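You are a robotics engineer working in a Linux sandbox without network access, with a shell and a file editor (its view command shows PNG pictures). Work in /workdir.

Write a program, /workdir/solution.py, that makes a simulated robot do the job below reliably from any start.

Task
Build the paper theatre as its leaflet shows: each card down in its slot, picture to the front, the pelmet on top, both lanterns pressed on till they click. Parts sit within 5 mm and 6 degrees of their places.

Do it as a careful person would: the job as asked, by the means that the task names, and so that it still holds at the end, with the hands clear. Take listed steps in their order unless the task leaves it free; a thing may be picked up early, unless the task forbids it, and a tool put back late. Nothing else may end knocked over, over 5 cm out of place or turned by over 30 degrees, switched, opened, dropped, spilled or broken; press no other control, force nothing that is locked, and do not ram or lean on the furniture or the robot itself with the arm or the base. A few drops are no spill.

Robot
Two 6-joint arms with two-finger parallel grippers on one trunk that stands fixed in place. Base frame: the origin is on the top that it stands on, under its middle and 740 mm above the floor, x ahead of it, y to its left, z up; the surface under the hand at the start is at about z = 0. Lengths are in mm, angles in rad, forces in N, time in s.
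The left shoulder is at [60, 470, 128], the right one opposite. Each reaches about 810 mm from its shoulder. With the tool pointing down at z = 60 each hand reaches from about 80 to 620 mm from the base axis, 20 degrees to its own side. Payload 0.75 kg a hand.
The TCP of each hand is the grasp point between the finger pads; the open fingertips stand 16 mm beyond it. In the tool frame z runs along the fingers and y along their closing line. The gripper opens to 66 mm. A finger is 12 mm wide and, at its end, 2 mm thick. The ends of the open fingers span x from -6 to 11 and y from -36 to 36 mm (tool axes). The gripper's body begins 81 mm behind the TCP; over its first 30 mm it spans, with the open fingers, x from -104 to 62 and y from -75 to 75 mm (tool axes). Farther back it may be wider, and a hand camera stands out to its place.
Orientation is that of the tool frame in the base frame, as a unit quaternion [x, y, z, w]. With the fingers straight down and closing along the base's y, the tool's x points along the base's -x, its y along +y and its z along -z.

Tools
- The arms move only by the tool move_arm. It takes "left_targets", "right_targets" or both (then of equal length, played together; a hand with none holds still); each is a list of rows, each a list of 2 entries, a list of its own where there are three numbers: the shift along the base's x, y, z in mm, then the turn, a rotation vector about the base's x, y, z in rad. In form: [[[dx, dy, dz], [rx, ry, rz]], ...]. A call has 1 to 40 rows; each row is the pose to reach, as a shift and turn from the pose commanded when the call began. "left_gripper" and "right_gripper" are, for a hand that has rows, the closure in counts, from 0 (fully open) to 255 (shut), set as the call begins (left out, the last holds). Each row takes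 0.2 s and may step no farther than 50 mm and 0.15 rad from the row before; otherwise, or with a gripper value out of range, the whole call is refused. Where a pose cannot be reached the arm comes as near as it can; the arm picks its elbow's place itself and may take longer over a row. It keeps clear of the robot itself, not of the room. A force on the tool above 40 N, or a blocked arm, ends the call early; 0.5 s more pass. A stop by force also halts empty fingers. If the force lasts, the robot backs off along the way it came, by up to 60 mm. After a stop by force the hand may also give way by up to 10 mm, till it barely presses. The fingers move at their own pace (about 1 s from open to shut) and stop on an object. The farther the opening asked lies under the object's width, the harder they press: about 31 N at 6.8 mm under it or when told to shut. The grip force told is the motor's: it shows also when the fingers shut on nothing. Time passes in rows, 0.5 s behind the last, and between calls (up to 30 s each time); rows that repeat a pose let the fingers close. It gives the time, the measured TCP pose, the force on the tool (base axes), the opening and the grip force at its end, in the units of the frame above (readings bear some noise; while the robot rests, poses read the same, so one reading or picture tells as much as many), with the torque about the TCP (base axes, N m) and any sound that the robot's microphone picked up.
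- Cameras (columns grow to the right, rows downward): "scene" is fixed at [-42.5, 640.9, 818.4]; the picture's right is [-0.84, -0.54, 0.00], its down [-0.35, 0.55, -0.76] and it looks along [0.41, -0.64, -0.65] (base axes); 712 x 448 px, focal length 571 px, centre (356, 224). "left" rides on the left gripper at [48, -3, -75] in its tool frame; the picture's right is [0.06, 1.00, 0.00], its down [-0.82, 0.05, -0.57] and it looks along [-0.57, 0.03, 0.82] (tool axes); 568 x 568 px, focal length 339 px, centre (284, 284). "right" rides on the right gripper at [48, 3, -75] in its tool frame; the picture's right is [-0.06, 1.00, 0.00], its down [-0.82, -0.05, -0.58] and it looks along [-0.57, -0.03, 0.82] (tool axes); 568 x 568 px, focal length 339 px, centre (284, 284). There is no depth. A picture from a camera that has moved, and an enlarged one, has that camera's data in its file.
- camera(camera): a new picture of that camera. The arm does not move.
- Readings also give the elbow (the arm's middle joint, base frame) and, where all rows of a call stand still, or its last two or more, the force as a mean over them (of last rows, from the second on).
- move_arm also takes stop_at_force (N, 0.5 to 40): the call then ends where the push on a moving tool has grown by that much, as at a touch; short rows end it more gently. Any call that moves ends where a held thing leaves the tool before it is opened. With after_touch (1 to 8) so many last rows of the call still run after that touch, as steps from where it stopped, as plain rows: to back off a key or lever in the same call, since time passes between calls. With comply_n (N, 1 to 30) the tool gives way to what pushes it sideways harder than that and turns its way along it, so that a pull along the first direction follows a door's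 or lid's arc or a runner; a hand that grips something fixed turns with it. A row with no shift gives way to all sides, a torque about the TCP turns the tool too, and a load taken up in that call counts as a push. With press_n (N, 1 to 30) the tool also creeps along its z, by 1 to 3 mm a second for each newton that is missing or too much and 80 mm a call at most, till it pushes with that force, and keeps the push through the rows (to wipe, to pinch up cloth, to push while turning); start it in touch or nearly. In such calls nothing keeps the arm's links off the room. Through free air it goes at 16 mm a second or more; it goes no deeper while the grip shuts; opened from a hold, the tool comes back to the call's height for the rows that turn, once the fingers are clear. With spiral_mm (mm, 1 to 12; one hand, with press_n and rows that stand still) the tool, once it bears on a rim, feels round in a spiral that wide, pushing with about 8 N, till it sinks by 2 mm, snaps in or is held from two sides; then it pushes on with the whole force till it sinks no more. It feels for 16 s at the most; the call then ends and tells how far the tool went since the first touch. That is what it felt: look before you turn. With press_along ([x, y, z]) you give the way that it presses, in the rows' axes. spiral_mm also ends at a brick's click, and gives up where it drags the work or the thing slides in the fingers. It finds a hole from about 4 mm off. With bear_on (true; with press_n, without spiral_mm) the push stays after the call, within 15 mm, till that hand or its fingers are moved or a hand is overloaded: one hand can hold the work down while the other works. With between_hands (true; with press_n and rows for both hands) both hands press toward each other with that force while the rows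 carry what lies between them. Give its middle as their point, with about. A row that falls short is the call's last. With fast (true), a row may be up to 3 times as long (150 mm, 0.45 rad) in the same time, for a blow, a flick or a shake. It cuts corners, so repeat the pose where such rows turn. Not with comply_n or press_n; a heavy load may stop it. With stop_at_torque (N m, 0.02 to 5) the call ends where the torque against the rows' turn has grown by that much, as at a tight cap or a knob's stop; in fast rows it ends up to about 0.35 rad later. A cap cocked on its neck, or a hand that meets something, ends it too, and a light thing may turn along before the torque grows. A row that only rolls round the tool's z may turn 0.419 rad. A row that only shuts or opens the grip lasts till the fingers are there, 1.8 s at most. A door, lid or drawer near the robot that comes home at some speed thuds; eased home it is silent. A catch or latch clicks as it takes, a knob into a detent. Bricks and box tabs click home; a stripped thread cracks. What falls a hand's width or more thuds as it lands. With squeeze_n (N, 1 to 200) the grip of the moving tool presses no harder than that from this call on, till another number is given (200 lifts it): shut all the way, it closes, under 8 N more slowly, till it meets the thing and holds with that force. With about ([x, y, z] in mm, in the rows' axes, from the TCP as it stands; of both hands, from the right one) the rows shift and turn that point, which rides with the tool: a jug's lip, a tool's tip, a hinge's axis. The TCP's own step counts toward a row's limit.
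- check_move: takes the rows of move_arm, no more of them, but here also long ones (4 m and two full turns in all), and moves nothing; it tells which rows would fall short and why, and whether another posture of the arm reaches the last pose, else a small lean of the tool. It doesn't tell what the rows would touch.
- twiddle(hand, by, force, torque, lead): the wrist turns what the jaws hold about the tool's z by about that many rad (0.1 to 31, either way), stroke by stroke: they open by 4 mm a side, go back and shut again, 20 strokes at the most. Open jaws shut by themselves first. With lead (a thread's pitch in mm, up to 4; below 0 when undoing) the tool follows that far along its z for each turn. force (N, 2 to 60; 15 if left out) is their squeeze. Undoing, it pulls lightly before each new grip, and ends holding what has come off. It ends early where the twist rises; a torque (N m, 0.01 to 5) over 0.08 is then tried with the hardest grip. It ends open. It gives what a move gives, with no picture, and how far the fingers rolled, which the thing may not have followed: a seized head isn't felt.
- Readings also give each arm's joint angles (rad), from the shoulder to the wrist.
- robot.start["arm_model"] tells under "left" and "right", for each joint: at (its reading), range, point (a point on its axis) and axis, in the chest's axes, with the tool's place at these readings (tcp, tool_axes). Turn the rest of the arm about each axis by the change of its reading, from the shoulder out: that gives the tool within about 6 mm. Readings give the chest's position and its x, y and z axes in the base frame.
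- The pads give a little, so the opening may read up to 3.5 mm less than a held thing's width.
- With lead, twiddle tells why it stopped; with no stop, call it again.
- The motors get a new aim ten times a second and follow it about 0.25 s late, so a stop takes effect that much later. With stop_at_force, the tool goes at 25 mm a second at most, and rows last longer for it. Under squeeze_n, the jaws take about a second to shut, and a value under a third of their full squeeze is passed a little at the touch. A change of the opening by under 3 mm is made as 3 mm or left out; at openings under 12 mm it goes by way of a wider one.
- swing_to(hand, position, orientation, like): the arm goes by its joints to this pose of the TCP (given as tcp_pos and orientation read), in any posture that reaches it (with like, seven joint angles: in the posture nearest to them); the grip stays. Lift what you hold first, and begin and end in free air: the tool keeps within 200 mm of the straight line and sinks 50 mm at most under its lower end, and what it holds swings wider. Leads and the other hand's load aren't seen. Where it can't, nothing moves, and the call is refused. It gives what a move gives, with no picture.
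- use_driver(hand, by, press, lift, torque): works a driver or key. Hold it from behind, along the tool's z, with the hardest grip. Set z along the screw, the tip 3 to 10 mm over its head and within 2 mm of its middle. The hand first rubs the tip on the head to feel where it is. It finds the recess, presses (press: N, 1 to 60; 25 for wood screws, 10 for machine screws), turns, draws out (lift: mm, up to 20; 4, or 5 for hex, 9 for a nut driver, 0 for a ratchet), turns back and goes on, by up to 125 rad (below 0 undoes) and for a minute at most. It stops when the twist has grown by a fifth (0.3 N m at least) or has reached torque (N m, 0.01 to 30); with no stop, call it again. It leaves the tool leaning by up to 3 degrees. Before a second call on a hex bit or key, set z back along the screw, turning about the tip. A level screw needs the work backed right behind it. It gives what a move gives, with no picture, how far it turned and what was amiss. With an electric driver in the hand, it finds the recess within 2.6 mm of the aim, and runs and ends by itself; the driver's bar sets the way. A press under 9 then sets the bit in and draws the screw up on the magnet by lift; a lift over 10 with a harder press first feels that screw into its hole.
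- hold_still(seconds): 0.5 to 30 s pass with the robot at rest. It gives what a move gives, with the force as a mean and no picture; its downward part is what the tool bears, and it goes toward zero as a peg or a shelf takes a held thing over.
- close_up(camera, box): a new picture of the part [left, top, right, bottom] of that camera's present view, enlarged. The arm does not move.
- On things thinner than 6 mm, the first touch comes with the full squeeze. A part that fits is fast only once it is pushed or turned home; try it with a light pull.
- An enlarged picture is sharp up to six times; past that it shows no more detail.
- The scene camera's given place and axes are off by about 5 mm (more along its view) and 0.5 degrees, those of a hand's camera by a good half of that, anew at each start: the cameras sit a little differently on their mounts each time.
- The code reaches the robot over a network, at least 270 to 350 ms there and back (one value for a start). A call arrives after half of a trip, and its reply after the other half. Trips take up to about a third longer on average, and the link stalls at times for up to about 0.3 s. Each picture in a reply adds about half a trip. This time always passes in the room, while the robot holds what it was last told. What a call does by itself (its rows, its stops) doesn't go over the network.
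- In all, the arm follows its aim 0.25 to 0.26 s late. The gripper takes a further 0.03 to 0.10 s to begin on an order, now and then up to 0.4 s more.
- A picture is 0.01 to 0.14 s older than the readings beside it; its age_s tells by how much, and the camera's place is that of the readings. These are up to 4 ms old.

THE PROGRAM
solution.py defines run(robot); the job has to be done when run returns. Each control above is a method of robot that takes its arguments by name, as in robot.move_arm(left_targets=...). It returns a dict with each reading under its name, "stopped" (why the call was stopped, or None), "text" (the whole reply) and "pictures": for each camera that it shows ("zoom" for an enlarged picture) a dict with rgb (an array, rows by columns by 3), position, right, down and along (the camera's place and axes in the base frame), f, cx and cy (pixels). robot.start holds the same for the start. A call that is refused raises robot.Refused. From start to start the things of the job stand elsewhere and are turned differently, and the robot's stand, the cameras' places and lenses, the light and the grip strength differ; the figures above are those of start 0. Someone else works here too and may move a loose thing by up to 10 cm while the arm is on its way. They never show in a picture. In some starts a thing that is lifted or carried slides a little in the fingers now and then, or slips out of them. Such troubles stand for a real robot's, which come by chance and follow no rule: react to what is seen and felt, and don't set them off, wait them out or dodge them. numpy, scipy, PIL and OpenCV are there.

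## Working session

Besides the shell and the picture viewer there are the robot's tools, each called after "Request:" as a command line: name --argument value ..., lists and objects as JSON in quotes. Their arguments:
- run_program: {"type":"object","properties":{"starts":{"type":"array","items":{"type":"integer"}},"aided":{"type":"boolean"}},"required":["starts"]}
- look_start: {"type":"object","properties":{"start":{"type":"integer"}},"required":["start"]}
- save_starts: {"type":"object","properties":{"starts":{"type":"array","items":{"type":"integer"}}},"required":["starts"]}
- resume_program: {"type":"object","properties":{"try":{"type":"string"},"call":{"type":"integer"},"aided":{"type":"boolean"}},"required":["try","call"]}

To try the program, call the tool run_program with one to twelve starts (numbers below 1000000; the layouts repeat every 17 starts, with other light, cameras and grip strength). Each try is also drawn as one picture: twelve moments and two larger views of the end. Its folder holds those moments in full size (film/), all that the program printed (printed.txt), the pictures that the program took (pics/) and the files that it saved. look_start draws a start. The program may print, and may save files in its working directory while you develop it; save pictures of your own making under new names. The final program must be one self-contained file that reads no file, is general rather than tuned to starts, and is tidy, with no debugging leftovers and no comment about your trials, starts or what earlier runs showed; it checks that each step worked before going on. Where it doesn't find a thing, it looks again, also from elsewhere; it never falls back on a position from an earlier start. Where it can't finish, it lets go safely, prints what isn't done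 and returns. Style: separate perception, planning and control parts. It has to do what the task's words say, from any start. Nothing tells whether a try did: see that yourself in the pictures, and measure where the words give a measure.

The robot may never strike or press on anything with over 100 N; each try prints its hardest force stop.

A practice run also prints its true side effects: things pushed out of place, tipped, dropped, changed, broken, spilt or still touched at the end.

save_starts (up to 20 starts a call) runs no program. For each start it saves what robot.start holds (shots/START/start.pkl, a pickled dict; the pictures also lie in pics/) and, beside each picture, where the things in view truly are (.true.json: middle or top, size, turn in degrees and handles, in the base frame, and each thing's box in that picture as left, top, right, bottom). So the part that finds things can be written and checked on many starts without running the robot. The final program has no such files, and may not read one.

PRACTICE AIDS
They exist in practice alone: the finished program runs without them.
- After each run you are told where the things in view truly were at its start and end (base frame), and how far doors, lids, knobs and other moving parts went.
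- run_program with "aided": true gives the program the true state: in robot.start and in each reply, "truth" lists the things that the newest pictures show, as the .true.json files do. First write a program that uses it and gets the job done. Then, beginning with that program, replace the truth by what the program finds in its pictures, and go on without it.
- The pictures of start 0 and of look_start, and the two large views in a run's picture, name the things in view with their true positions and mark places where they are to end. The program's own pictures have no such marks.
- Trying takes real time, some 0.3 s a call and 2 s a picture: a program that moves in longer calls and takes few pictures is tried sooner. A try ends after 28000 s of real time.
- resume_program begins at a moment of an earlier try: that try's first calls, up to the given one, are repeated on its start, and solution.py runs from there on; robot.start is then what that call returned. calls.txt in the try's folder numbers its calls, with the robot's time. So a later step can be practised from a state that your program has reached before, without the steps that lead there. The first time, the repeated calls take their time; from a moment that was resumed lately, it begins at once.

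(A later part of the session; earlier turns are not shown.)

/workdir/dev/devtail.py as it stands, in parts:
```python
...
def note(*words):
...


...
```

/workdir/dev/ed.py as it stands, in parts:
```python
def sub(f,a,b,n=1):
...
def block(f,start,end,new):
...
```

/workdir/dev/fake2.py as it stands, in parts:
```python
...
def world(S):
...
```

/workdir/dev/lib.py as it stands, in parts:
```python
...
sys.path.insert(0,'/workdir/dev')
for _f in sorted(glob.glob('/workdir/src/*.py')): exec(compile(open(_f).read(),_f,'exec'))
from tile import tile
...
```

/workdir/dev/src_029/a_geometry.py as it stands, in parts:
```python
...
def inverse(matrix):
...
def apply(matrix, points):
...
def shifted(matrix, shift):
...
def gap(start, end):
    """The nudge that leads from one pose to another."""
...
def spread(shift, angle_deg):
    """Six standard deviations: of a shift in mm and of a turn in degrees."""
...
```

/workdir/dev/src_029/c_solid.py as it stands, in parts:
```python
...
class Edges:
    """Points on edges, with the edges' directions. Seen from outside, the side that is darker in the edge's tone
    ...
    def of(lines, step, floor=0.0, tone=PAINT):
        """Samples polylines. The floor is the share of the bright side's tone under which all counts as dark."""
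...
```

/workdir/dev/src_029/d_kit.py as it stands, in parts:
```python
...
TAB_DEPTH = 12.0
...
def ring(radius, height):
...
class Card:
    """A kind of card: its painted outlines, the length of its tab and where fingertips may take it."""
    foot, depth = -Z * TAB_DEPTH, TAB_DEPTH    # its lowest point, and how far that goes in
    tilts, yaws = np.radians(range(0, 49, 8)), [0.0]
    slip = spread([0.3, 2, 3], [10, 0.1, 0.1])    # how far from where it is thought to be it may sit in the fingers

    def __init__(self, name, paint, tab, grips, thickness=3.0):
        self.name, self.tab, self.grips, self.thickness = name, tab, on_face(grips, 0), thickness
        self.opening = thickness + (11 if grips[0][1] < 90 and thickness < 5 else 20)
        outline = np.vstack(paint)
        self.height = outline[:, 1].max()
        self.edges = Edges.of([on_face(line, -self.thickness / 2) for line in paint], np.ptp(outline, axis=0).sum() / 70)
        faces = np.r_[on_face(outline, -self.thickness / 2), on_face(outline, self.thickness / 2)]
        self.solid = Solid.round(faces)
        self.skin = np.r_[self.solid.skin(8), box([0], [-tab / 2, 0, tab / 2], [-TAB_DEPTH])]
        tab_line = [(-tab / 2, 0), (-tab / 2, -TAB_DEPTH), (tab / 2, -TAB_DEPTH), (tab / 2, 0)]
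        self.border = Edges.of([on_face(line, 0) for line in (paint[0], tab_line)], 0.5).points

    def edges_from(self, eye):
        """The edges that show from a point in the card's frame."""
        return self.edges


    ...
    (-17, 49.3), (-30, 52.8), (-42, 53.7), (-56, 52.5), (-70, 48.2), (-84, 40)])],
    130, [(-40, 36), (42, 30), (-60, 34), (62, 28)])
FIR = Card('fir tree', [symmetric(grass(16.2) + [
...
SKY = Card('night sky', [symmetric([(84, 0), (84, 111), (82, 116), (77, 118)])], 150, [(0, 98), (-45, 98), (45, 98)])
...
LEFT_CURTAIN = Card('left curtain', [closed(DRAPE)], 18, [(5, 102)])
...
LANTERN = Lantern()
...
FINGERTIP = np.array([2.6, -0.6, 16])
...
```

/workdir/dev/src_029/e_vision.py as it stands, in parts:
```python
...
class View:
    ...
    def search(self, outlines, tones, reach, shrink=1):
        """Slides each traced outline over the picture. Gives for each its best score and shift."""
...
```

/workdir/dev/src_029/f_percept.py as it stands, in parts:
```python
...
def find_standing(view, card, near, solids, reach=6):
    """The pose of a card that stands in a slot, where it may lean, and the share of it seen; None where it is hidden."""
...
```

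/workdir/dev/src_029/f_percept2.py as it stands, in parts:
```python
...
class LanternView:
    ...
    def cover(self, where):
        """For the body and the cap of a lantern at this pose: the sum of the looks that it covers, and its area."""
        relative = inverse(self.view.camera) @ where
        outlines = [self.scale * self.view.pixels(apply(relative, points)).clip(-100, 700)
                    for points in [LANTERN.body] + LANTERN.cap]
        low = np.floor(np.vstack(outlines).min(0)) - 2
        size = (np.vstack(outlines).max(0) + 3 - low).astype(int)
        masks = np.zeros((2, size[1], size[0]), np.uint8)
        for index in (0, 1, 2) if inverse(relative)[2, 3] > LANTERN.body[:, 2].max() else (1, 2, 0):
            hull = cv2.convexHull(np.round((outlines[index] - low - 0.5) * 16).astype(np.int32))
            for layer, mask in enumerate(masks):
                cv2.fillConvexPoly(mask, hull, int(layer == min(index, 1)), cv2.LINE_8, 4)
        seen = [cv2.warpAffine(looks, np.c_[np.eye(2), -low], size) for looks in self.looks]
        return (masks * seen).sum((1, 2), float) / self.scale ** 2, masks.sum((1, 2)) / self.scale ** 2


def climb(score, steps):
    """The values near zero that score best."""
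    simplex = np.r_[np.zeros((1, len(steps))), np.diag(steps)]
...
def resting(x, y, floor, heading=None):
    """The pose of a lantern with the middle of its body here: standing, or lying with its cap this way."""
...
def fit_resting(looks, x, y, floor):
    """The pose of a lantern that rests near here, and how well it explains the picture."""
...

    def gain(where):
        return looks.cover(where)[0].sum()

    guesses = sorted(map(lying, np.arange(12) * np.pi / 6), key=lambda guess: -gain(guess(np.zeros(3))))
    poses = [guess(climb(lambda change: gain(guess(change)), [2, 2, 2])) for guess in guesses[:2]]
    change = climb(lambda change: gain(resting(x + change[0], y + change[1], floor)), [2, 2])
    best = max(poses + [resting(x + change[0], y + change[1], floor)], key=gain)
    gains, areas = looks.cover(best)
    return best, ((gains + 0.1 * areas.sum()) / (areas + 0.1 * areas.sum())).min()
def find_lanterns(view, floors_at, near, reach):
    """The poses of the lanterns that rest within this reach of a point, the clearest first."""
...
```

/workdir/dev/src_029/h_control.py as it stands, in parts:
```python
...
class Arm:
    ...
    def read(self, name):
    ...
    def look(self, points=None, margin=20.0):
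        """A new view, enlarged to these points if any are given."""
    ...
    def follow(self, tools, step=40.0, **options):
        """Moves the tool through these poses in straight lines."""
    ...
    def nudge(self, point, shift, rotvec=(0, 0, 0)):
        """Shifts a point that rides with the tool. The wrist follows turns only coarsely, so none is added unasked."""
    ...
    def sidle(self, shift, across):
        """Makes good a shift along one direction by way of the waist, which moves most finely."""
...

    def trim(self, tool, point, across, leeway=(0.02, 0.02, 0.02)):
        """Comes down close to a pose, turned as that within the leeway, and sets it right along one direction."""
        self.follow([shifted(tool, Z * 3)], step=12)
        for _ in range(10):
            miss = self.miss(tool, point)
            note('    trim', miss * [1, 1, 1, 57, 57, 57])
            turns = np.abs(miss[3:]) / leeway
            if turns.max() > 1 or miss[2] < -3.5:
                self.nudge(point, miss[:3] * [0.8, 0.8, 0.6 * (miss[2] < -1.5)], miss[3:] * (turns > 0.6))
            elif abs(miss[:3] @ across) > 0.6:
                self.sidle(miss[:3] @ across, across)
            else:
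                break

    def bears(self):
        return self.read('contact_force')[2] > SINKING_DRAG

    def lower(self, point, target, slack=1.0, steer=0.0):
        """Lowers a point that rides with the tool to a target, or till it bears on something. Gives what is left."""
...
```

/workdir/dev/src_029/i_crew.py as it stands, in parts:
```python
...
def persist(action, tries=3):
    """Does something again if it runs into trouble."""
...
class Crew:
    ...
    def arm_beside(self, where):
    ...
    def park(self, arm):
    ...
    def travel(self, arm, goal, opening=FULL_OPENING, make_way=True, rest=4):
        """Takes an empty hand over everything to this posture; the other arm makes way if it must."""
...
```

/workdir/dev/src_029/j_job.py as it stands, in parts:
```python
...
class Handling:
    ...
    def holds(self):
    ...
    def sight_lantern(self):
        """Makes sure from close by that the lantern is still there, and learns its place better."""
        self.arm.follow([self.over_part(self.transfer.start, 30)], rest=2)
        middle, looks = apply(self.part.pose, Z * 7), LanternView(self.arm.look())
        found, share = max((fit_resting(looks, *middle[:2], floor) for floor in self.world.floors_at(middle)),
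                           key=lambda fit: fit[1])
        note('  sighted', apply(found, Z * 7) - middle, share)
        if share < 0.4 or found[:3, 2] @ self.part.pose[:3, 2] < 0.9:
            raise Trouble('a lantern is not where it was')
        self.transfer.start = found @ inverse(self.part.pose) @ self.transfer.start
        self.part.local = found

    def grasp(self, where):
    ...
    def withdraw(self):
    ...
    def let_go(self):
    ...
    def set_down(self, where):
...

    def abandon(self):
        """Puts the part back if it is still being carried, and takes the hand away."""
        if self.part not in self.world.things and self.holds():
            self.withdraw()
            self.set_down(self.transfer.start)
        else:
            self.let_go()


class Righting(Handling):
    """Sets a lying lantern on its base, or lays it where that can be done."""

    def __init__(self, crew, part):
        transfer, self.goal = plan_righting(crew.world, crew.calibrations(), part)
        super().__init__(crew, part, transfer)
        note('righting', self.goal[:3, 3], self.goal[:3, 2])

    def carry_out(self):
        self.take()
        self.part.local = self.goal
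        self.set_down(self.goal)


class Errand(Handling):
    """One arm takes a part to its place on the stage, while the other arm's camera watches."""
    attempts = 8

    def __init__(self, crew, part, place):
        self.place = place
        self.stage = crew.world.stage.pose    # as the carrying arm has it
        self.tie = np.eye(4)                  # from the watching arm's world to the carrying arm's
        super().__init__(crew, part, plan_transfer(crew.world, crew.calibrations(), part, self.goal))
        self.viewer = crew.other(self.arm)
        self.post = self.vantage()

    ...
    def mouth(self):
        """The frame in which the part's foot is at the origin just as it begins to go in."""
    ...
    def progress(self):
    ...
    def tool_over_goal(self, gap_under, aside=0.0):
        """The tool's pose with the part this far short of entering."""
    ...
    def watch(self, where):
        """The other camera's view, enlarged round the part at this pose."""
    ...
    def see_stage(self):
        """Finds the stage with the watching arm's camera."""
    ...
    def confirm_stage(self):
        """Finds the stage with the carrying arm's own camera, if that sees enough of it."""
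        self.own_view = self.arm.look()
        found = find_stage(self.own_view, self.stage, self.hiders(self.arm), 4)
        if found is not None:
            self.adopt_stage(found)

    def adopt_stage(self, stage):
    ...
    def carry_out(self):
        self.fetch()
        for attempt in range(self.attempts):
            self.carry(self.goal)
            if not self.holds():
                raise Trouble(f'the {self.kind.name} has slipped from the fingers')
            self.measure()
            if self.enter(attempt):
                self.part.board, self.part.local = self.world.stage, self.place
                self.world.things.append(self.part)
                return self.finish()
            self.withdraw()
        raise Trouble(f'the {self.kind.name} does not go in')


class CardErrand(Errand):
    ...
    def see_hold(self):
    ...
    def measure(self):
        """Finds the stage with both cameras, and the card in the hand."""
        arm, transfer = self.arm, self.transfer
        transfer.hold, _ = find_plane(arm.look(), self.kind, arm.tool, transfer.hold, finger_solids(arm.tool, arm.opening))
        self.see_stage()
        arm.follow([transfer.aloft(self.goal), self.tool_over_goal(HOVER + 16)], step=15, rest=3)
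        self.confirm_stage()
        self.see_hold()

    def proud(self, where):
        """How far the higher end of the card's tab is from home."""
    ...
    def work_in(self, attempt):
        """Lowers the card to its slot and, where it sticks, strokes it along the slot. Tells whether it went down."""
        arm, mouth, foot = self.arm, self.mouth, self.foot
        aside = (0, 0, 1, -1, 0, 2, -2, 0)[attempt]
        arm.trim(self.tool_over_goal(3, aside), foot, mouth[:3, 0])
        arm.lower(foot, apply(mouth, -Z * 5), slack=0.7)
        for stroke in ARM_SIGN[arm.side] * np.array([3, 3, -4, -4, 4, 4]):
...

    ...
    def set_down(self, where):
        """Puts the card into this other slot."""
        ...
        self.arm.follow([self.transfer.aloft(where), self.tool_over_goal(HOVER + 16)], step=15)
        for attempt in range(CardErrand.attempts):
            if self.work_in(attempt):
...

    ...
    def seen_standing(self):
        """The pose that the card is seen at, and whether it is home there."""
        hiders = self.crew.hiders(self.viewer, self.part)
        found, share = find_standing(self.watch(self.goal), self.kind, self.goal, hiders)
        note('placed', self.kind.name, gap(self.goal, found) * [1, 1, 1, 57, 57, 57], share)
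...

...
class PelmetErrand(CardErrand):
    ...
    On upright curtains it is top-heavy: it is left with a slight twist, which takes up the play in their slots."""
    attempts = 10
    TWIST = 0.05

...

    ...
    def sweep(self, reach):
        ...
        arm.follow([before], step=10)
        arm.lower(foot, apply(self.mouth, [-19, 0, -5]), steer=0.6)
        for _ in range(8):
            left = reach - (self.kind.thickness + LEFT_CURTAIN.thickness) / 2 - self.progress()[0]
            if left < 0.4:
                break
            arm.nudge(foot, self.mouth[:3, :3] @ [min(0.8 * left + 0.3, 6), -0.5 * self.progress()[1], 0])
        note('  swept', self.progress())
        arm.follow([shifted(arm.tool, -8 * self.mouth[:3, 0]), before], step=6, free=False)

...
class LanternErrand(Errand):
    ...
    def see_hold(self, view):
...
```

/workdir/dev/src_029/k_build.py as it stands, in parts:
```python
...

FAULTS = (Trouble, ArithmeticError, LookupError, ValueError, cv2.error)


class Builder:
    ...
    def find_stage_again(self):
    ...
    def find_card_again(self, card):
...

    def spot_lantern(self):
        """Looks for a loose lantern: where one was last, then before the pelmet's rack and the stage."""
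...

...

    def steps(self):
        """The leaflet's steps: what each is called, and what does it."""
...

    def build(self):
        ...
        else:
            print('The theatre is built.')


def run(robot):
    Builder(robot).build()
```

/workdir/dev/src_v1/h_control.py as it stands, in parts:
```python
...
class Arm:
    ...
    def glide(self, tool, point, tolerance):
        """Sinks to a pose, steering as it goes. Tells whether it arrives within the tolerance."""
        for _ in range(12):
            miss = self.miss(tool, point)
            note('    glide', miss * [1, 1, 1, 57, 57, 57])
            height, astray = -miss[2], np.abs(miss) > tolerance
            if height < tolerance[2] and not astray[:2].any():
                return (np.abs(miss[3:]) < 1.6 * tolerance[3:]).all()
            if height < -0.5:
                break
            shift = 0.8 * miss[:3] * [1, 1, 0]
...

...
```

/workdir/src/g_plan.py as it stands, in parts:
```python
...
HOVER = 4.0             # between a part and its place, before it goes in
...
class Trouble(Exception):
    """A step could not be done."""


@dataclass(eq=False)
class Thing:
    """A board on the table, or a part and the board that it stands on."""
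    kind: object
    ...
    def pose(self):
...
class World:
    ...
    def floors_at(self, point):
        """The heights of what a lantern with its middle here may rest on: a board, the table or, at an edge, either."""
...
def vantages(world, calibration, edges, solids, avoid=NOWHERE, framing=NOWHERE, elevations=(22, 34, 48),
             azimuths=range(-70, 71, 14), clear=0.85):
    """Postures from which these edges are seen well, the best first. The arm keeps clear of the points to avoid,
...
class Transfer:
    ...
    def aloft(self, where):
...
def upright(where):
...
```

```bash
cd /workdir && cat > /tmp/py.py <<'EOF'
import glob,re,sys,numpy as np
np.set_printoptions(precision=2,suppress=True,linewidth=200)
num=lambda t:[float(x) for x in re.findall(r'-?\d+\.?\d*',t)]
R=[]
for d in sorted(glob.glob(f'runs/{sys.argv[1]}_start*')):
    L=[re.match(r'\[(\d+)\]\s+(.*)',l) for l in open(d+'/notes.txt')]; L=[(int(m[1]),m[2]) for m in L if m]
    name=None;st=None
    for i,(n,t) in enumerate(L):
        if t.startswith('plan '): w=t.split(); name=' '.join(w[1:w.index('tilt')]); st=None; att=0
        if t.startswith('plane'): att+=1; st=dict(name=name,att=att,d=d[-2:],lower=[],trim=[],strokes=[],stage=[]); R.append(st)
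        elif st is not None and 'home' not in st:
            if t.startswith('held') and 'held' not in st: st['held']=num(t)
            if t.startswith('lower') and not st['strokes']: st['lower'].append(num(t))
            if t.startswith('stage'): st['stage'].append(num(t))
            if t.startswith('trim'): st['trim'].append(num(t))
            if t.startswith('stroke'): st['strokes'].append(num(t))
            if t.startswith('home'): st['home']=num(t)
good,bad=[],[]
for s in R:
    if s['att']>2 or not s['lower'] or (s['name'].startswith('night') and abs(s['stage'][-1][5])>1): continue
    lo=np.array(s['lower']); z=lo[:,2]-5
    dx=s['held'][0]-s['held'][4]*0.8*0
    above=np.flatnonzero(z<2.2); i=above[0] if len(above) else -1
    row=(lo[i,0],lo[i,0]-dx,lo[i,1],z[i],s['trim'][-1][1],-s['trim'][-1][0])
    (bad if s['strokes'] else good).append((s['name'],s['d'],row,len(s['strokes']),'home' in s))
g=np.array([r[2] for r in good]); print('good',len(g),'x watcher, x plane, y, z'); print(np.percentile(g[:,:4],[3,15,50,85,97],axis=0))
for r in sorted(bad): print(f'{r[0]:20s}',r[1],np.array(r[2]),r[3],r[4])
EOF
python3 /tmp/py.py 029 | cut -c1-260
```

```text
good 58 x watcher, x plane, y, z
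[[-1.   -1.1  -1.86 -2.17]
 [-0.46 -0.25 -1.37 -1.61]
 [ 0.14  0.35 -0.21  0.29]
 [ 0.82  1.15  0.63  1.5 ]
 [ 1.28  1.65  1.46  2.02]]
blossom tree right   17 [ 1.04  0.97  0.82 -1.17  0.44  0.58] 1 True
blossom tree right   20 [-0.78 -1.14  0.68  1.81  0.45 -0.52] 1 True
blossom tree right   21 [ 2.    1.82  5.38 -0.4  -0.14 -0.34] 6 False
cake left            18 [ 0.86  1.1  -2.51 -1.56 -0.62  0.52] 1 True
cake left            20 [ 1.14  1.58  0.09  0.51 -0.41 -0.04] 2 True
cake right           23 [ 1.54  1.94  0.5   1.74  0.4  -0.17] 4 True
fir tree right       21 [ 1.44  0.9  -0.7   0.7   0.66  0.51] 1 True
flower bed left      17 [-0.12  0.65 -0.76 -0.6   0.03 -0.56] 6 True
flower bed left      20 [ 1.04  1.3  -0.6   0.73 -0.07  0.4 ] 2 True
flower bed left      22 [-0.57  0.87  0.19  0.03 -0.9  -0.55] 2 True
flower bed left      24 [ 0.69  1.08  1.26 -0.1  -1.58  0.45] 2 True
flower bed right     21 [ 0.86  1.47 -1.52  0.08  1.13  0.12] 6 True
flower bed right     23 [0.87 1.7  0.97 0.38 0.19 0.1 ] 2 True
goose left           22 [ 0.93  1.67  1.34  1.69 -1.48 -0.16] 4 True
goose right          18 [ 2.08  2.59  5.78  1.35 -2.71 -0.34] 6 False
goose right          20 [1.48 2.18 1.72 1.96 0.4  0.19] 6 False
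hills left           20 [ 2.79  3.64 -4.57  1.22  0.56  0.37] 4 True
hills left           24 [ 0.88  2.23  0.71  0.94 -0.65 -0.2 ] 6 False
hills left           24 [ 1.93  3.35  0.27  2.13 -2.09 -0.04] 6 False
hills right          21 [ 1.63  2.17 -2.72  1.27  3.21  0.43] 4 True
hills right          23 [ 3.47  4.6   5.83  1.3  -3.44  0.13] 3 True
left curtain right   21 [-0.38 -0.79 -0.24  1.68  0.15 -0.47] 2 True
left curtain right   24 [ 1.76  2.58  0.46  0.61 -0.2  -0.2 ] 6 True
night sky left       24 [ 0.81  0.26  0.37 -1.65 -0.63 -0.13] 1 True
night sky right      23 [-0.18 -1.1   0.25  0.77  0.01 -0.57] 1 True
owl left             17 [ 0.89  1.8  -0.05  0.27 -1.56 -0.06] 4 True
owl left             18 [ 0.18  1.28 -2.57 -1.03  0.82 -0.58] 1 True
owl left             22 [ 1.12  2.28 -1.92  0.87  0.67 -0.28] 6 True
owl right            23 [ 0.49  1.26 -3.98  0.9   4.78  0.03] 6 False
right curtain right  18 [ 1.78  2.07 -2.5   0.25  2.48 -0.06] 6 True
```

```bash
cd /workdir && cat > dev/moves.py <<'EOF'
"""python3 dev/moves.py 029: when the stage was seen to have moved"""
import glob,re,sys,numpy as np
num=lambda t:[float(x) for x in re.findall(r'-?\d+\.?\d*',t)]
for d in sorted(glob.glob(f'runs/{sys.argv[1]}_start*'),key=lambda s:int(s.split('start')[1])):
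    L=[re.match(r'\[(\d+)\]\s+(.*)',l) for l in open(d+'/notes.txt')]; L=[(int(m[1]),m[2]) for m in L if m]
    name=last='-';out=[]
    for i,(n,t) in enumerate(L):
        if t.startswith('plan '): w=t.split(); name=' '.join(w[1:w.index('tilt')])
        if t.startswith('stage') and not (L[i-1][1].startswith('stage') and n-L[i-1][0]<=2):
            v=num(t)
            if np.hypot(*v[:2])>2.2 or abs(v[5])>0.8: out.append(f'{last}@{n}({v[0]:.1f},{v[1]:.1f},{v[5]:.1f}°)')
            last=name
    print(d.split('_')[1],' '.join(out))
EOF
python3 dev/moves.py 029; grep -h "swept\|tops\|placed pelmet" runs/029_start{18,21,24}/notes.txt | cut -c1-100;  awk '/plan owl/{f=1} /plan cake/{f=0} f' runs/029_start22/notes.txt | cut -c1-100 | tail -n +14
```

```text
start17 flower bed left@310(-0.8,3.4,-0.3°) night sky left@636(0.6,-2.8,-0.6°) night sky left@670(-2.4,0.8,-0.3°)
start18 lantern right@107(1.5,1.6,-0.3°) lantern right@122(-1.8,-4.8,1.1°)
start19 
start20 flower bed left@233(1.1,-3.6,0.1°) flower bed left@261(-0.2,4.2,-0.4°) cake left@386(-0.8,3.5,0.1°) hills left@401(1.4,-2.6,-0.6°) hills left@420(-0.1,-4.9,-0.3°) hills left@462(-1.5,2.9,0.3°) night sky left@616(1.1,-3.0,-0.8°)
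start21 lantern right@164(1.9,1.6,0.2°) lantern right@208(-2.6,-2.6,-0.2°) flower bed right@243(1.8,-2.3,0.6°) hills right@413(-3.1,-0.6,-0.6°)
start22 flower bed left@182(0.2,3.3,-0.2°) owl left@285(-0.1,5.2,0.2°)
start23 flower bed right@212(2.3,1.9,0.1°) cake right@359(-5.0,-1.8,0.0°) hills right@398(-0.8,2.4,-0.1°) hills right@413(1.5,1.6,0.7°) left curtain right@673(2.4,1.2,0.2°)
start24 flower bed left@181(0.5,4.4,-0.3°)
[669]   tops [ 0.78 -3.84]
[679]   swept [-3.15 -0.34 -2.24]
[682]   tops [3.96 3.41]
[702]   tops [-1.01 -0.56]
[703] placed pelmet [-1.9   1.27  0.84 -0.09 -0.7   0.76] 1.00
[738]   tops [0.47 5.06]
[749]   swept [-2.43  0.38 -3.57]
[752]   tops [5.38 5.58]
[776]   tops [-0.63  2.11]
[777] placed pelmet [-0.07  0.83  0.9  -0.19 -0.28  0.84] 1.00
[641]   tops [ 0.62 -0.15]
[658]   tops [1.48 3.75]
[659] placed pelmet [ 1.63 -0.07  0.24  0.01  1.27  1.22] 1.00
[215]     lower [ 0.51  0.37 -0.58] 0.00 [ 1.5 -0.4  7.3]
[216] gripped 2.40 [-0.4  -0.63  0.8  -0.33 -0.82  0.35]
[219]   plane [ 0.57 -0.03 -0.03] 0.66 188
[220]   stage [-1.03  1.11 -0.24 -0.    0.03  0.01] 0.90 299
[222]   stage [ 0.45  0.75  0.84 -0.15 -0.01  0.24] 0.96 141
[223]   held [-1.16 -1.08  0.03  0.15  0.19  0.12] 0.87
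[224]     trim [ 0.86  0.85 -1.65 -0.02 -0.13  0.1 ]
[225]     trim [ 0.28  0.67 -1.13 -0.1  -0.05  0.08]
[226]     lower [ 1.12 -1.92  5.87] 2.57 [ 3.8 -8.7 11. ]
[227]     lower [ 1.42 -2.53  5.91] 8.43 [ 2.7 -9.7 14.3]
[228]     stroke [ 1.47 -2.83  0.95]
[229]     stroke [ 0.46 -2.11  0.77]
[230]     stroke [ 0.35 -1.91  0.76]
[231]     stroke [ 0.34 -3.4   0.81]
[232]     stroke [ 0.33 -3.73  0.83]
[233]     stroke [-3.13  2.18 -7.9 ]
[234]     lower [-3.57  3.67  0.38] 0.00 [ 0.1 -1.5  7.4]
[235]   held [0.03 0.93 0.63 2.65 0.01 0.02] 0.76
[235]   home [-3.54  4.7   1.5   2.18 -0.04  0.1 ]
[238] placed owl [ 0.01  2.91  0.28 -1.08  2.04  0.52] 0.38
[241]     lower [-0.85 -0.27 34.45] 0.00 [0.5 0.1 4.6]
[242]     lower [-0.76 -0.54 28.06] 0.00 [ 1.3 -3.2  6.4]
[243]     lower [-0.75 -1.09 23.69] 0.00 [ 0.4 -3.2  5.9]
[244]     lower [-0.94 -0.63 18.58] 0.00 [ 0.1 -1.4  5.4]
[245]     lower [-0.48  0.54 11.79] 0.00 [ 0.4 -3.9  6.3]
[246]     lower [ 0.   -0.44  5.61] 0.00 [ 1.7 -2.8  6.4]
[247]     lower [-0.14  0.35 -0.59] 0.00 [ 0.9 -0.9  5.7]
[248] gripped 2.40 [ 0.84 -0.06  1.08  0.1  -0.34  0.13]
[251] placed owl [ 0.07  2.08  0.89  1.24  1.44 -0.68] 0.25
[254]     lower [-0.43  0.96 32.43] 0.00 [ 1.1 -0.3  5.3]
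[255]     lower [-0.91  0.47 26.84] 0.00 [ 1.3 -3.   5.6]
[256]     lower [-1.29 -0.32 20.65] 0.00 [ 1.  -0.6  5.5]
[257]     lower [-1.51 -0.24 14.88] 0.00 [ 1.2 -3.   5.3]
[258]     lower [-1.69 -0.24  9.29] 0.00 [ 0.4 -2.2  5.9]
[259]     lower [-0.59 -0.55  3.6 ] 0.00 [-0.3 -2.9  7.1]
[260]     lower [-0.37  0.8  -2.  ] 0.00 [ 0.6 -0.3  4.4]
[261] gripped 2.40 [ 0.95 -0.22  3.37 -0.26 -0.55  0.2 ]
[264] placed owl [-0.55  3.99  0.93 -0.04  2.51  0.95] 0.86
[264]   home [-0.55  3.99  0.93 -0.04  2.51  0.95]
```

View /workdir/runs/029_start22/film.png

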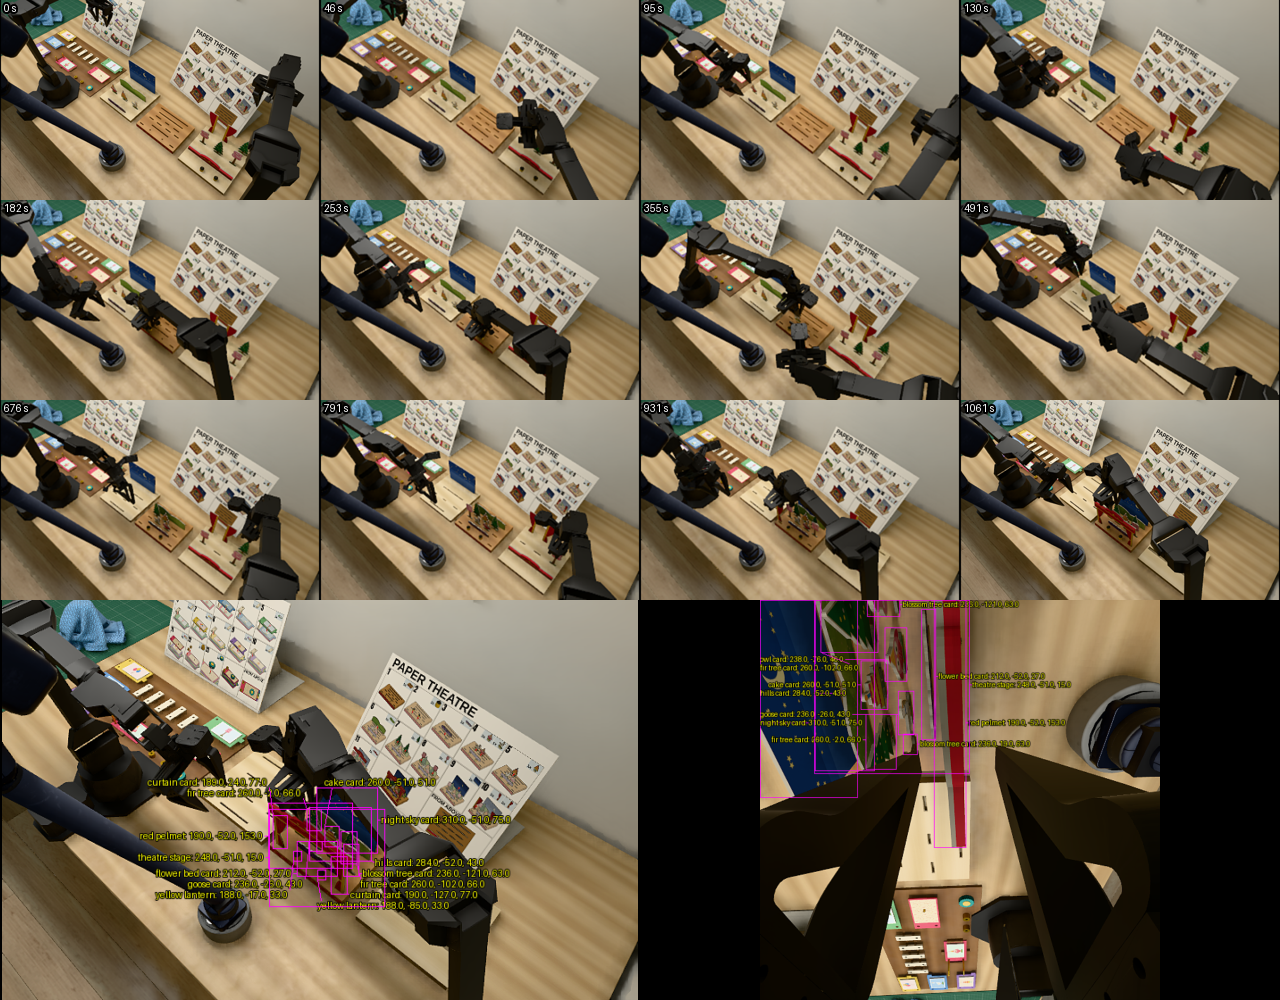

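```bash
cd /workdir && sed -n 46,79p src/c_solid.py; cat > /tmp/e2.py <<'EOF'
exec(open('/workdir/dev/ed.py').read())
# hold prior, hills grips
sub('d_kit.py',"slip = spread([0.3, 2, 3], [10, 0.1, 0.1])","slip = spread([0.03, 2, 3], [10, 0.02, 0.02])")
sub('d_kit.py',"130, [(-40, 36), (42, 30), (-60, 34), (62, 28)])","130, [(-42, 40), (45, 32), (-60, 38), (62, 32)])")
# trim along the slot as well
block('h_control.py',"    def trim(self","    def bears",'''    def trim(self, tool, point, across, leeway=(0.02, 0.02, 0.02)):
        """Comes down close to a pose, turned as that within the leeway, and sets it right along one direction."""
        self.follow([shifted(tool, Z * 3)], step=12)
        for count in range(12):
            miss = self.miss(tool, point)
            note('    trim', miss * [1, 1, 1, 57, 57, 57])
            turns, sideways = np.abs(miss[3:]) / leeway, abs(miss[:3] @ np.cross(Z, across))
            if count < 8 and (turns.max() > 1 or miss[2] < -3.5 or sideways > 1.8):
                self.nudge(point, miss[:3] * [0.8, 0.8, 0.6 * (miss[2] < -1.5)], miss[3:] * (turns > 0.6))
            elif abs(miss[:3] @ across) > 0.6:
                self.sidle(miss[:3] @ across, across)
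            else:
                break

''')
# lantern: trust the close look
sub('j_job.py','''        found, share = max((fit_resting(looks, *middle[:2], floor) for floor in self.world.floors_at(middle)),
                           key=lambda fit: fit[1])
        note('  sighted', apply(found, Z * 7) - middle, share)
        if share < 0.4 or found[:3, 2] @ self.part.pose[:3, 2] < 0.9:
            raise Trouble('a lantern is not where it was')
        self.transfer.start = found @ inverse(self.part.pose) @ self.transfer.start
        self.part.local = found
''','''        fits = [fit_resting(looks, *middle[:2], floor) for floor in self.world.floors_at(middle)]
        found, share = max(fits, key=lambda fit: looks.gain(fit[0]))
        note('  sighted', apply(found, Z * 7) - middle, share)
        if share < 0.4:
            raise Trouble('a lantern is not where it was')
        supposed, self.part.local = self.part.pose, found
        if found[:3, 2] @ supposed[:3, 2] < 0.9 or abs(found[2, 3] - supposed[2, 3]) > 1:
            raise Misjudged('a lantern does not lie as it seemed to')
        self.transfer.start = found @ inverse(supposed) @ self.transfer.start
''')
sub('f_percept2.py','''        return (masks * seen).sum((1, 2), float) / self.scale ** 2, masks.sum((1, 2)) / self.scale ** 2
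''','''        return (masks * seen).sum((1, 2), float) / self.scale ** 2, masks.sum((1, 2)) / self.scale ** 2

    def gain(self, where):
        return self.cover(where)[0].sum()
''')
sub('f_percept2.py','''    def gain(where):
        return looks.cover(where)[0].sum()

    guesses = sorted(map(lying, np.arange(12) * np.pi / 6), key=lambda guess: -gain(guess(np.zeros(3))))
    poses = [guess(climb(lambda change: gain(guess(change)), [2, 2, 2])) for guess in guesses[:2]]
    change = climb(lambda change: gain(resting(x + change[0], y + change[1], floor)), [2, 2])
    best = max(poses + [resting(x + change[0], y + change[1], floor)], key=gain)
''','''    def standing(change):
        return resting(x + change[0], y + change[1], floor)

    def fitted(guess, steps):
        return guess(climb(lambda change: looks.gain(guess(change)), steps))

    guesses = sorted(map(lying, np.arange(12) * np.pi / 6), key=lambda guess: -looks.gain(guess(np.zeros(3))))
    best = max([fitted(guess, [2, 2, 2]) for guess in guesses[:3]] + [fitted(standing, [2, 2])], key=looks.gain)
''')
sub('g_plan.py','''    """A step could not be done."""
''','''    """A step could not be done."""


class Misjudged(Trouble):
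    """A closer look has shown that a step must be planned anew."""
''')
# own camera
sub('j_job.py','''        if found is not None:
            self.adopt_stage(found)
''','''        if found is not None and abs(gap(self.stage, found)[5]) < 0.012:
            self.adopt_stage(found)
''')
sub('j_job.py','''        arm.follow([transfer.aloft(self.goal), self.tool_over_goal(HOVER + 16)], step=15, rest=3)
        self.confirm_stage()
''','''        aside = -10 * (self.kind is SKY)    # the sky would hide its slot, the last that shows well from behind
        way = [transfer.aloft(self.goal @ pose(X * aside)), self.tool_over_goal(HOVER + 16, aside)]
        arm.follow(way, step=15, rest=3)
        self.confirm_stage()
''')
sub('j_job.py',"aside = (0, 0, 1, -1, 0, 2, -2, 0)[attempt]","aside = (0, 0, -1, 1, 0, -2, 2, 0, -1, 1)[attempt] - 0.3    # the hand drifts back a little as it sinks")
sub('j_job.py',"    attempts = 8\n","    attempts = 10\n")
sub('j_job.py',"    attempts = 10\n    TWIST","    TWIST")
sub('j_job.py',"range(CardErrand.attempts)","range(self.attempts)")
sub('j_job.py','''        self.see_hold()
        return self.proud(self.held) < TAB_DEPTH / 2
''','''        self.see_hold()
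        return gap(self.goal, self.held)[2] < TAB_DEPTH / 2 and self.proud(self.held) < TAB_DEPTH - 2
''')
sub('j_job.py','''        hiders = self.crew.hiders(self.viewer, self.part)
        found, share = find_standing(self.watch(self.goal)''','''        self.see_stage()
        hiders = self.crew.hiders(self.viewer, self.part)
        found, share = find_standing(self.watch(self.goal)''')
sub('j_job.py','''        for _ in range(8):
            left = reach - (self.kind.thickness + LEFT_CURTAIN.thickness) / 2 - self.progress()[0]
            if left < 0.4:
                break
            arm.nudge(foot, self.mouth[:3, :3] @ [min(0.8 * left + 0.3, 6), -0.5 * self.progress()[1], 0])
''','''        for _ in range(12):
            behind, aside, above = self.progress()
            left = reach - (self.kind.thickness + LEFT_CURTAIN.thickness) / 2 - behind
            if left < 0.4:
                break
            shift = [min(0.8 * left + 0.3, 6), -0.5 * aside, 0] if above < -3 else [0, 0, -3]
            arm.nudge(foot, self.mouth[:3, :3] @ shift)
''')
EOF
python3 /tmp/e2.py; grep -n "tops\|swept\|lower" runs/028_start5/notes.txt | sed -n '/tops/,$p' | head -30 | cut -c1-90
```

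```text
    """Points on edges, with the edges' directions. Seen from outside, the side that is darker in the edge's tone
    lies to the left."""
    points: np.ndarray
    along: np.ndarray
    floor: np.ndarray
    tone: np.ndarray

    @staticmethod
    def of(lines, step, floor=0.0, tone=PAINT):
        """Samples polylines. The floor is the share of the bright side's tone under which all counts as dark."""
        points, along = [], []
        for line in lines:
            line = np.asarray(line, float)
            for start, end in zip(line, line[1:]):
                count = max(1, round(np.linalg.norm(end - start) / step))
                points += [start + (end - start) * (i + 0.5) / count for i in range(count)]
                along += [unit(end - start)] * count
        return Edges(np.array(points), np.array(along), np.full(len(points), floor), np.full(len(points), tone))

    def __add__(self, other):
        return Edges(*map(np.concatenate, zip(vars(self).values(), vars(other).values())))

    def __getitem__(self, chosen):
        return Edges(*(column[chosen] for column in vars(self).values()))

    def __len__(self):
        return len(self.points)

    def seen_from(self, eye, solids, margin=1.0):
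        hidden = [solid.hides(eye, self.points, margin) for solid in solids]
        return ~np.any(hidden, axis=0) if hidden else np.ones(len(self), bool)

    def moved(self, matrix):
        return replace(self, points=apply(matrix, self.points), along=self.along @ matrix[:3, :3].T)
76:[124]   tops [ 1.46 -0.7 ]
77:[126]     lower [-0.72  0.57  8.44] 0.00 [ 5.6 21.2  5.8]
78:[127]     lower [-0.73  0.93  5.56] 0.00 [ 5.7 18.5  5.7]
79:[128]     lower [-1.06 -0.18  1.24] 0.00 [ 4.8 20.3  5.6]
80:[129]     lower [-1.04  0.14  0.04] 0.00 [ 3.8 18.6  5.3]
81:[133]   swept [-3.51 -0.94  0.76]
85:[136]   tops [0.37 4.31]
86:[138]     lower [-1.57 -0.23 10.48] 0.00 [ 5.2 20.4  5.4]
87:[139]     lower [-1.69 -0.67  5.98] 0.00 [ 4.  15.9  3.3]
88:[140]     lower [ 0.14 -0.19  3.84] 0.00 [ 4.4 18.1  5.5]
89:[141]     lower [ 0.35 -0.09  0.36] 0.00 [ 4.2 17.4  4.8]
90:[145]   swept [-2.51 -0.45  1.08]
94:[148]   tops [2.56 5.32]
95:[150]     lower [-0.98  2.45 14.31] 0.00 [ 5.7 19.7  5.3]
96:[151]     lower [-1.4   0.92 10.1 ] 0.00 [ 4.8 19.6  6. ]
97:[152]     lower [-0.51  0.52  6.38] 0.00 [ 4.  19.1  5.1]
98:[153]     lower [ 0.15 -0.54  1.31] 0.00 [ 5.1 20.2  4.7]
99:[154]     lower [ 0.03 -0.44 -0.51] 0.00 [ 4.5 19.1  4.8]
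100:[158]   swept [-1.93 -0.55  3.08]
104:[161]   tops [2.59 5.6 ]
108:[165]     lower [ 0.3  -0.18  5.13] 0.00 [1.6 4.7 7. ]
109:[166]     lower [ 0.27 -0.5   1.03] 0.00 [1.8 6.2 7.3]
110:[167]     lower [ 0.26 -0.1  -0.19] 0.00 [1.4 4.8 7.3]
113:[169]     lower [ 0.63 -0.05  2.8 ] 0.00 [0.4 3.8 7.1]
114:[170]     lower [0.94 0.57 0.99] 1.99 [ 4.1 11.5 16.1]
115:[171]     lower [1.18 0.85 0.94] 3.93 [ 5.  13.8 19.1]
116:[172]     lower [1.39 0.87 0.93] 5.86 [ 4.9 13.3 21.4]
125:[183]   tops [1.92 4.  ]
131:[188]   tops [1.96 4.08]
137:[193]   tops [1.78 3.99]
```

```bash
cd /workdir && cat > /tmp/e3.py <<'EOF'
exec(open('/workdir/dev/ed.py').read())
sub('j_job.py',"apply(self.mouth, [-19, 0, -5])","apply(self.mouth, [-19, 0, -7])")
block('j_job.py',"    def abandon(self):","class Righting",'''    def abandon(self):
        """Puts the part back if it is still being carried, or else down where it is, and takes the hand away."""
        if self.part not in self.world.things and self.holds():
            try:
                self.withdraw()
                return self.set_down(self.transfer.start)
            except FAULTS:
                self.arm.lower(FINGERTIP, apply(self.arm.tool, FINGERTIP) * [1, 1, 0])
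        self.let_go()


''')
sub('k_build.py','''FAULTS = (Trouble, ArithmeticError, LookupError, ValueError, cv2.error)

''','')
sub('g_plan.py','''    """A closer look has shown that a step must be planned anew."""
''','''    """A closer look has shown that a step must be planned anew."""


FAULTS = (Trouble, ArithmeticError, LookupError, ValueError, cv2.error)
''')
block('k_build.py',"    def spot_lantern(self):","    def steps(self):",'''    def spot_lantern(self, looks_before):
        """Looks for a loose lantern, each time from elsewhere: where one was last, then round the boards."""
        world, crew = self.world, self.crew
        world.things = [thing for thing in world.things if thing.kind is not LANTERN or thing.board is world.stage]
        taken = [thing.pose[:3, 3] for thing in world.things if thing.kind is LANTERN]
        places = [lantern.pose[:3, 3] for lantern in self.lanterns if lantern.board is None][:1]
        places += [apply(world.pelmet.board.pose, [x, y, 0]) for x, y in ((-80, 0), (-140, 90), (-120, -90))]
        places += [apply(world.stage.pose, [x, y, 0]) for x, y in ((-130, -50), (0, -50), (-130, 80))]
        for place in places:
            arm, area = crew.arm_beside(pose(place)), Edges.of([ring(70, 0) + place], 15)
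            posts = list(itertools.islice(vantages(world, arm.calibration, area, [], elevations=(50, 62)), 12))
            if not posts:
                continue
            crew.travel(arm, posts[5 * looks_before % len(posts)])
            found = [Thing(LANTERN, where) for where in find_lanterns(arm.look(), world.floors_at, place, 200)
                     if all(np.linalg.norm(where[:3, 3] - peg) > 12 for peg in taken)]
            if found:
                world.things += found
                found.sort(key=lambda one: (not upright(one.pose), np.linalg.norm(one.pose[:3, 3] - place)))
                self.lanterns = found
                return
        raise Trouble('a lantern is nowhere in sight')

    def attempt(self, plan, *details):
        """Plans a handling and carries it out. Gives what went wrong, if anything did, once the hand is free again."""
        handling = None
        try:
            handling = plan(self.crew, *details)
            return handling.carry_out()
        except FAULTS as fault:
            note('FAULT', fault, _traceback.format_exc()[-400:] if not isinstance(fault, Trouble) else '')
            if handling:
                handling.abandon()
            return fault

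    def fit_lantern(self, peg):
        fault, looks = None, itertools.count()
        for _ in range(12):
            if not isinstance(fault, Misjudged):
                persist(lambda: self.spot_lantern(next(looks)))
            lantern = self.lanterns[0]
            if not upright(lantern.pose):
                fault = self.attempt(Righting, lantern) or Trouble('a lantern does not stand up')
                continue
            fault = self.attempt(LanternErrand, lantern, pose([*peg, 0]))
            if fault is None:
                return
            if lantern.board is not None:
                break
            if not isinstance(fault, Misjudged):
                self.find_stage_again()
        raise fault

    def fit_card(self, errand, card, place):
        for _ in range(4):
            fault = self.attempt(errand, card, pose(place))
            if fault is None:
                return
            self.find_stage_again()
            self.find_card_again(card)
        raise fault

''')
sub('k_build.py','''        else:
            print('The theatre is built.')
''','''        else:
            print('The theatre is built.')
        self.stand_back()

    def stand_back(self):
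        for arm in self.crew.arms.values():
            try:
                self.crew.park(arm)
            except FAULTS as fault:
                print(f'The {arm.side} arm stays where it is: {fault}.')
''')
EOF
python3 /tmp/e3.py; python3 dev/build.py && python3 dev/undefined.py | grep -v "unused local"; time python3 dev/fake3.py | grep "hills\|sky\|TROUBLE\|^(" 
```

```text
2256 lines
undefined _after in run
longest line 142 15 over 120
(299, -160)
   hills         left   tilt  40 h 124.5 room [ 5.7 11.4] eye [-250.   -0.  211.] 0.9
   night sky     right  tilt  48 h 155.8 room [11.8 11.7] eye [-151.  134.  298.] 0.6
(299, -110)
   hills         left   tilt  24 h 124.5 room [ 9.5 11.4] eye [-250.   -0.  211.] 0.9
   night sky     left   tilt  40 h 155.8 room [11.7 11.8] eye [-250.   -0.  243.] 0.7
(299, -60)
   hills         left   tilt  16 h 124.5 room [ 8.2 11.9] eye [-202.   -0.  266.] 0.9
   night sky     left   tilt  24 h 155.8 room [11.7 11.9] eye [-151. -134.  298.] 0.6
(249, -60)
   hills         left   tilt   8 h 124.5 room [ 7.7 11.3] eye [-221. -117.  211.] 1.0
   night sky     left   tilt  24 h 155.8 room [11.7 11.9] eye [-151. -134.  298.] 0.6
(249, -110)
   hills         left   tilt  16 h 124.5 room [ 8.2 11.3] eye [-243.  -60.  211.] 0.9
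   night sky     left   tilt  32 h 155.8 room [11.7 11.9] eye [-250.   -0.  243.] 0.6
(249, -160)
   hills         left   tilt  40 h 124.5 room [ 5.7 11.8] eye [-250.   -0.  211.] 0.8
   night sky     right  tilt  40 h 155.8 room [11.8 11.7] eye [-151.  134.  298.] 0.6
real	1m4.903s
user	1m4.830s
sys	0m0.075s
```

```bash
cd /workdir && python3 dev/fake3.py > /tmp/f3.txt; python3 - <<'EOF'
import re
for l in open('/tmp/f3.txt'):
    m=re.search(r'room \[\s*(\S+)\s+(\S+?)\s*\]',l)
    if not m or min(float(m[1]),float(m[2]))<5.5: print(l.rstrip()[:80])
EOF
```

```text
(299, -160)
   flower bed    right  tilt  16 h 77.0 room [4.7 5.4] eye [-235.  346.  194.] 1
   cake          right  tilt  24 h 113.7 room [11.5  2.2] eye [-220.  116.  325.
(299, -110)
   flower bed    left   tilt  24 h 77.0 room [4.8 3.6] eye [-198. -104.  116.] 0
   cake          left   tilt  32 h 113.7 room [11.7  3.7] eye [-249.   -0.  325.
(299, -60)
   flower bed    left   tilt  16 h 77.0 room [5.5 4.9] eye [-221. -117.  193.] 1
   cake          left   tilt  24 h 113.7 room [11.8  4.9] eye [-242.  -60.  325.
   blossom tree  right  tilt  16 h 155.8 room [11.8  3.5] eye [-221.  117.  230.
(249, -60)
   blossom tree  right  tilt   8 h 155.8 room [11.8  5.2] eye [-221.  117.  230.
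(249, -110)
   flower bed    left   tilt  24 h 77.0 room [4.8 4.3] eye [-242.  -60.  301.] 0
   cake          left   tilt  24 h 113.7 room [11.8  4. ] eye [-242.  -60.  325.
(249, -160)
   flower bed    right  tilt  16 h 77.0 room [5.2 5.5] eye [-235.  346.  194.] 1
   cake          right  tilt  16 h 113.7 room [11.1  4.6] eye [-141.  206.  218.
```

```bash
cd /workdir && rm -rf dev/src_030; cp -r src dev/src_030; sed -i "s#for _f in sorted(glob.glob('/workdir/src/\*.py'))#for _f in sorted(glob.glob(os.environ.get('SRC','/workdir/src')+'/*.py'))#" dev/lib.py; head -4 dev/lib.py; df -h /workdir | tail -1
```

```text
import glob, pickle, sys, json, os
sys.path.insert(0,'/workdir/dev')
for _f in sorted(glob.glob(os.environ.get('SRC','/workdir/src')+'/*.py')): exec(compile(open(_f).read(),_f,'exec'))
from tile import tile
/dev/vda        252G  6.4G   75G   8% /
```

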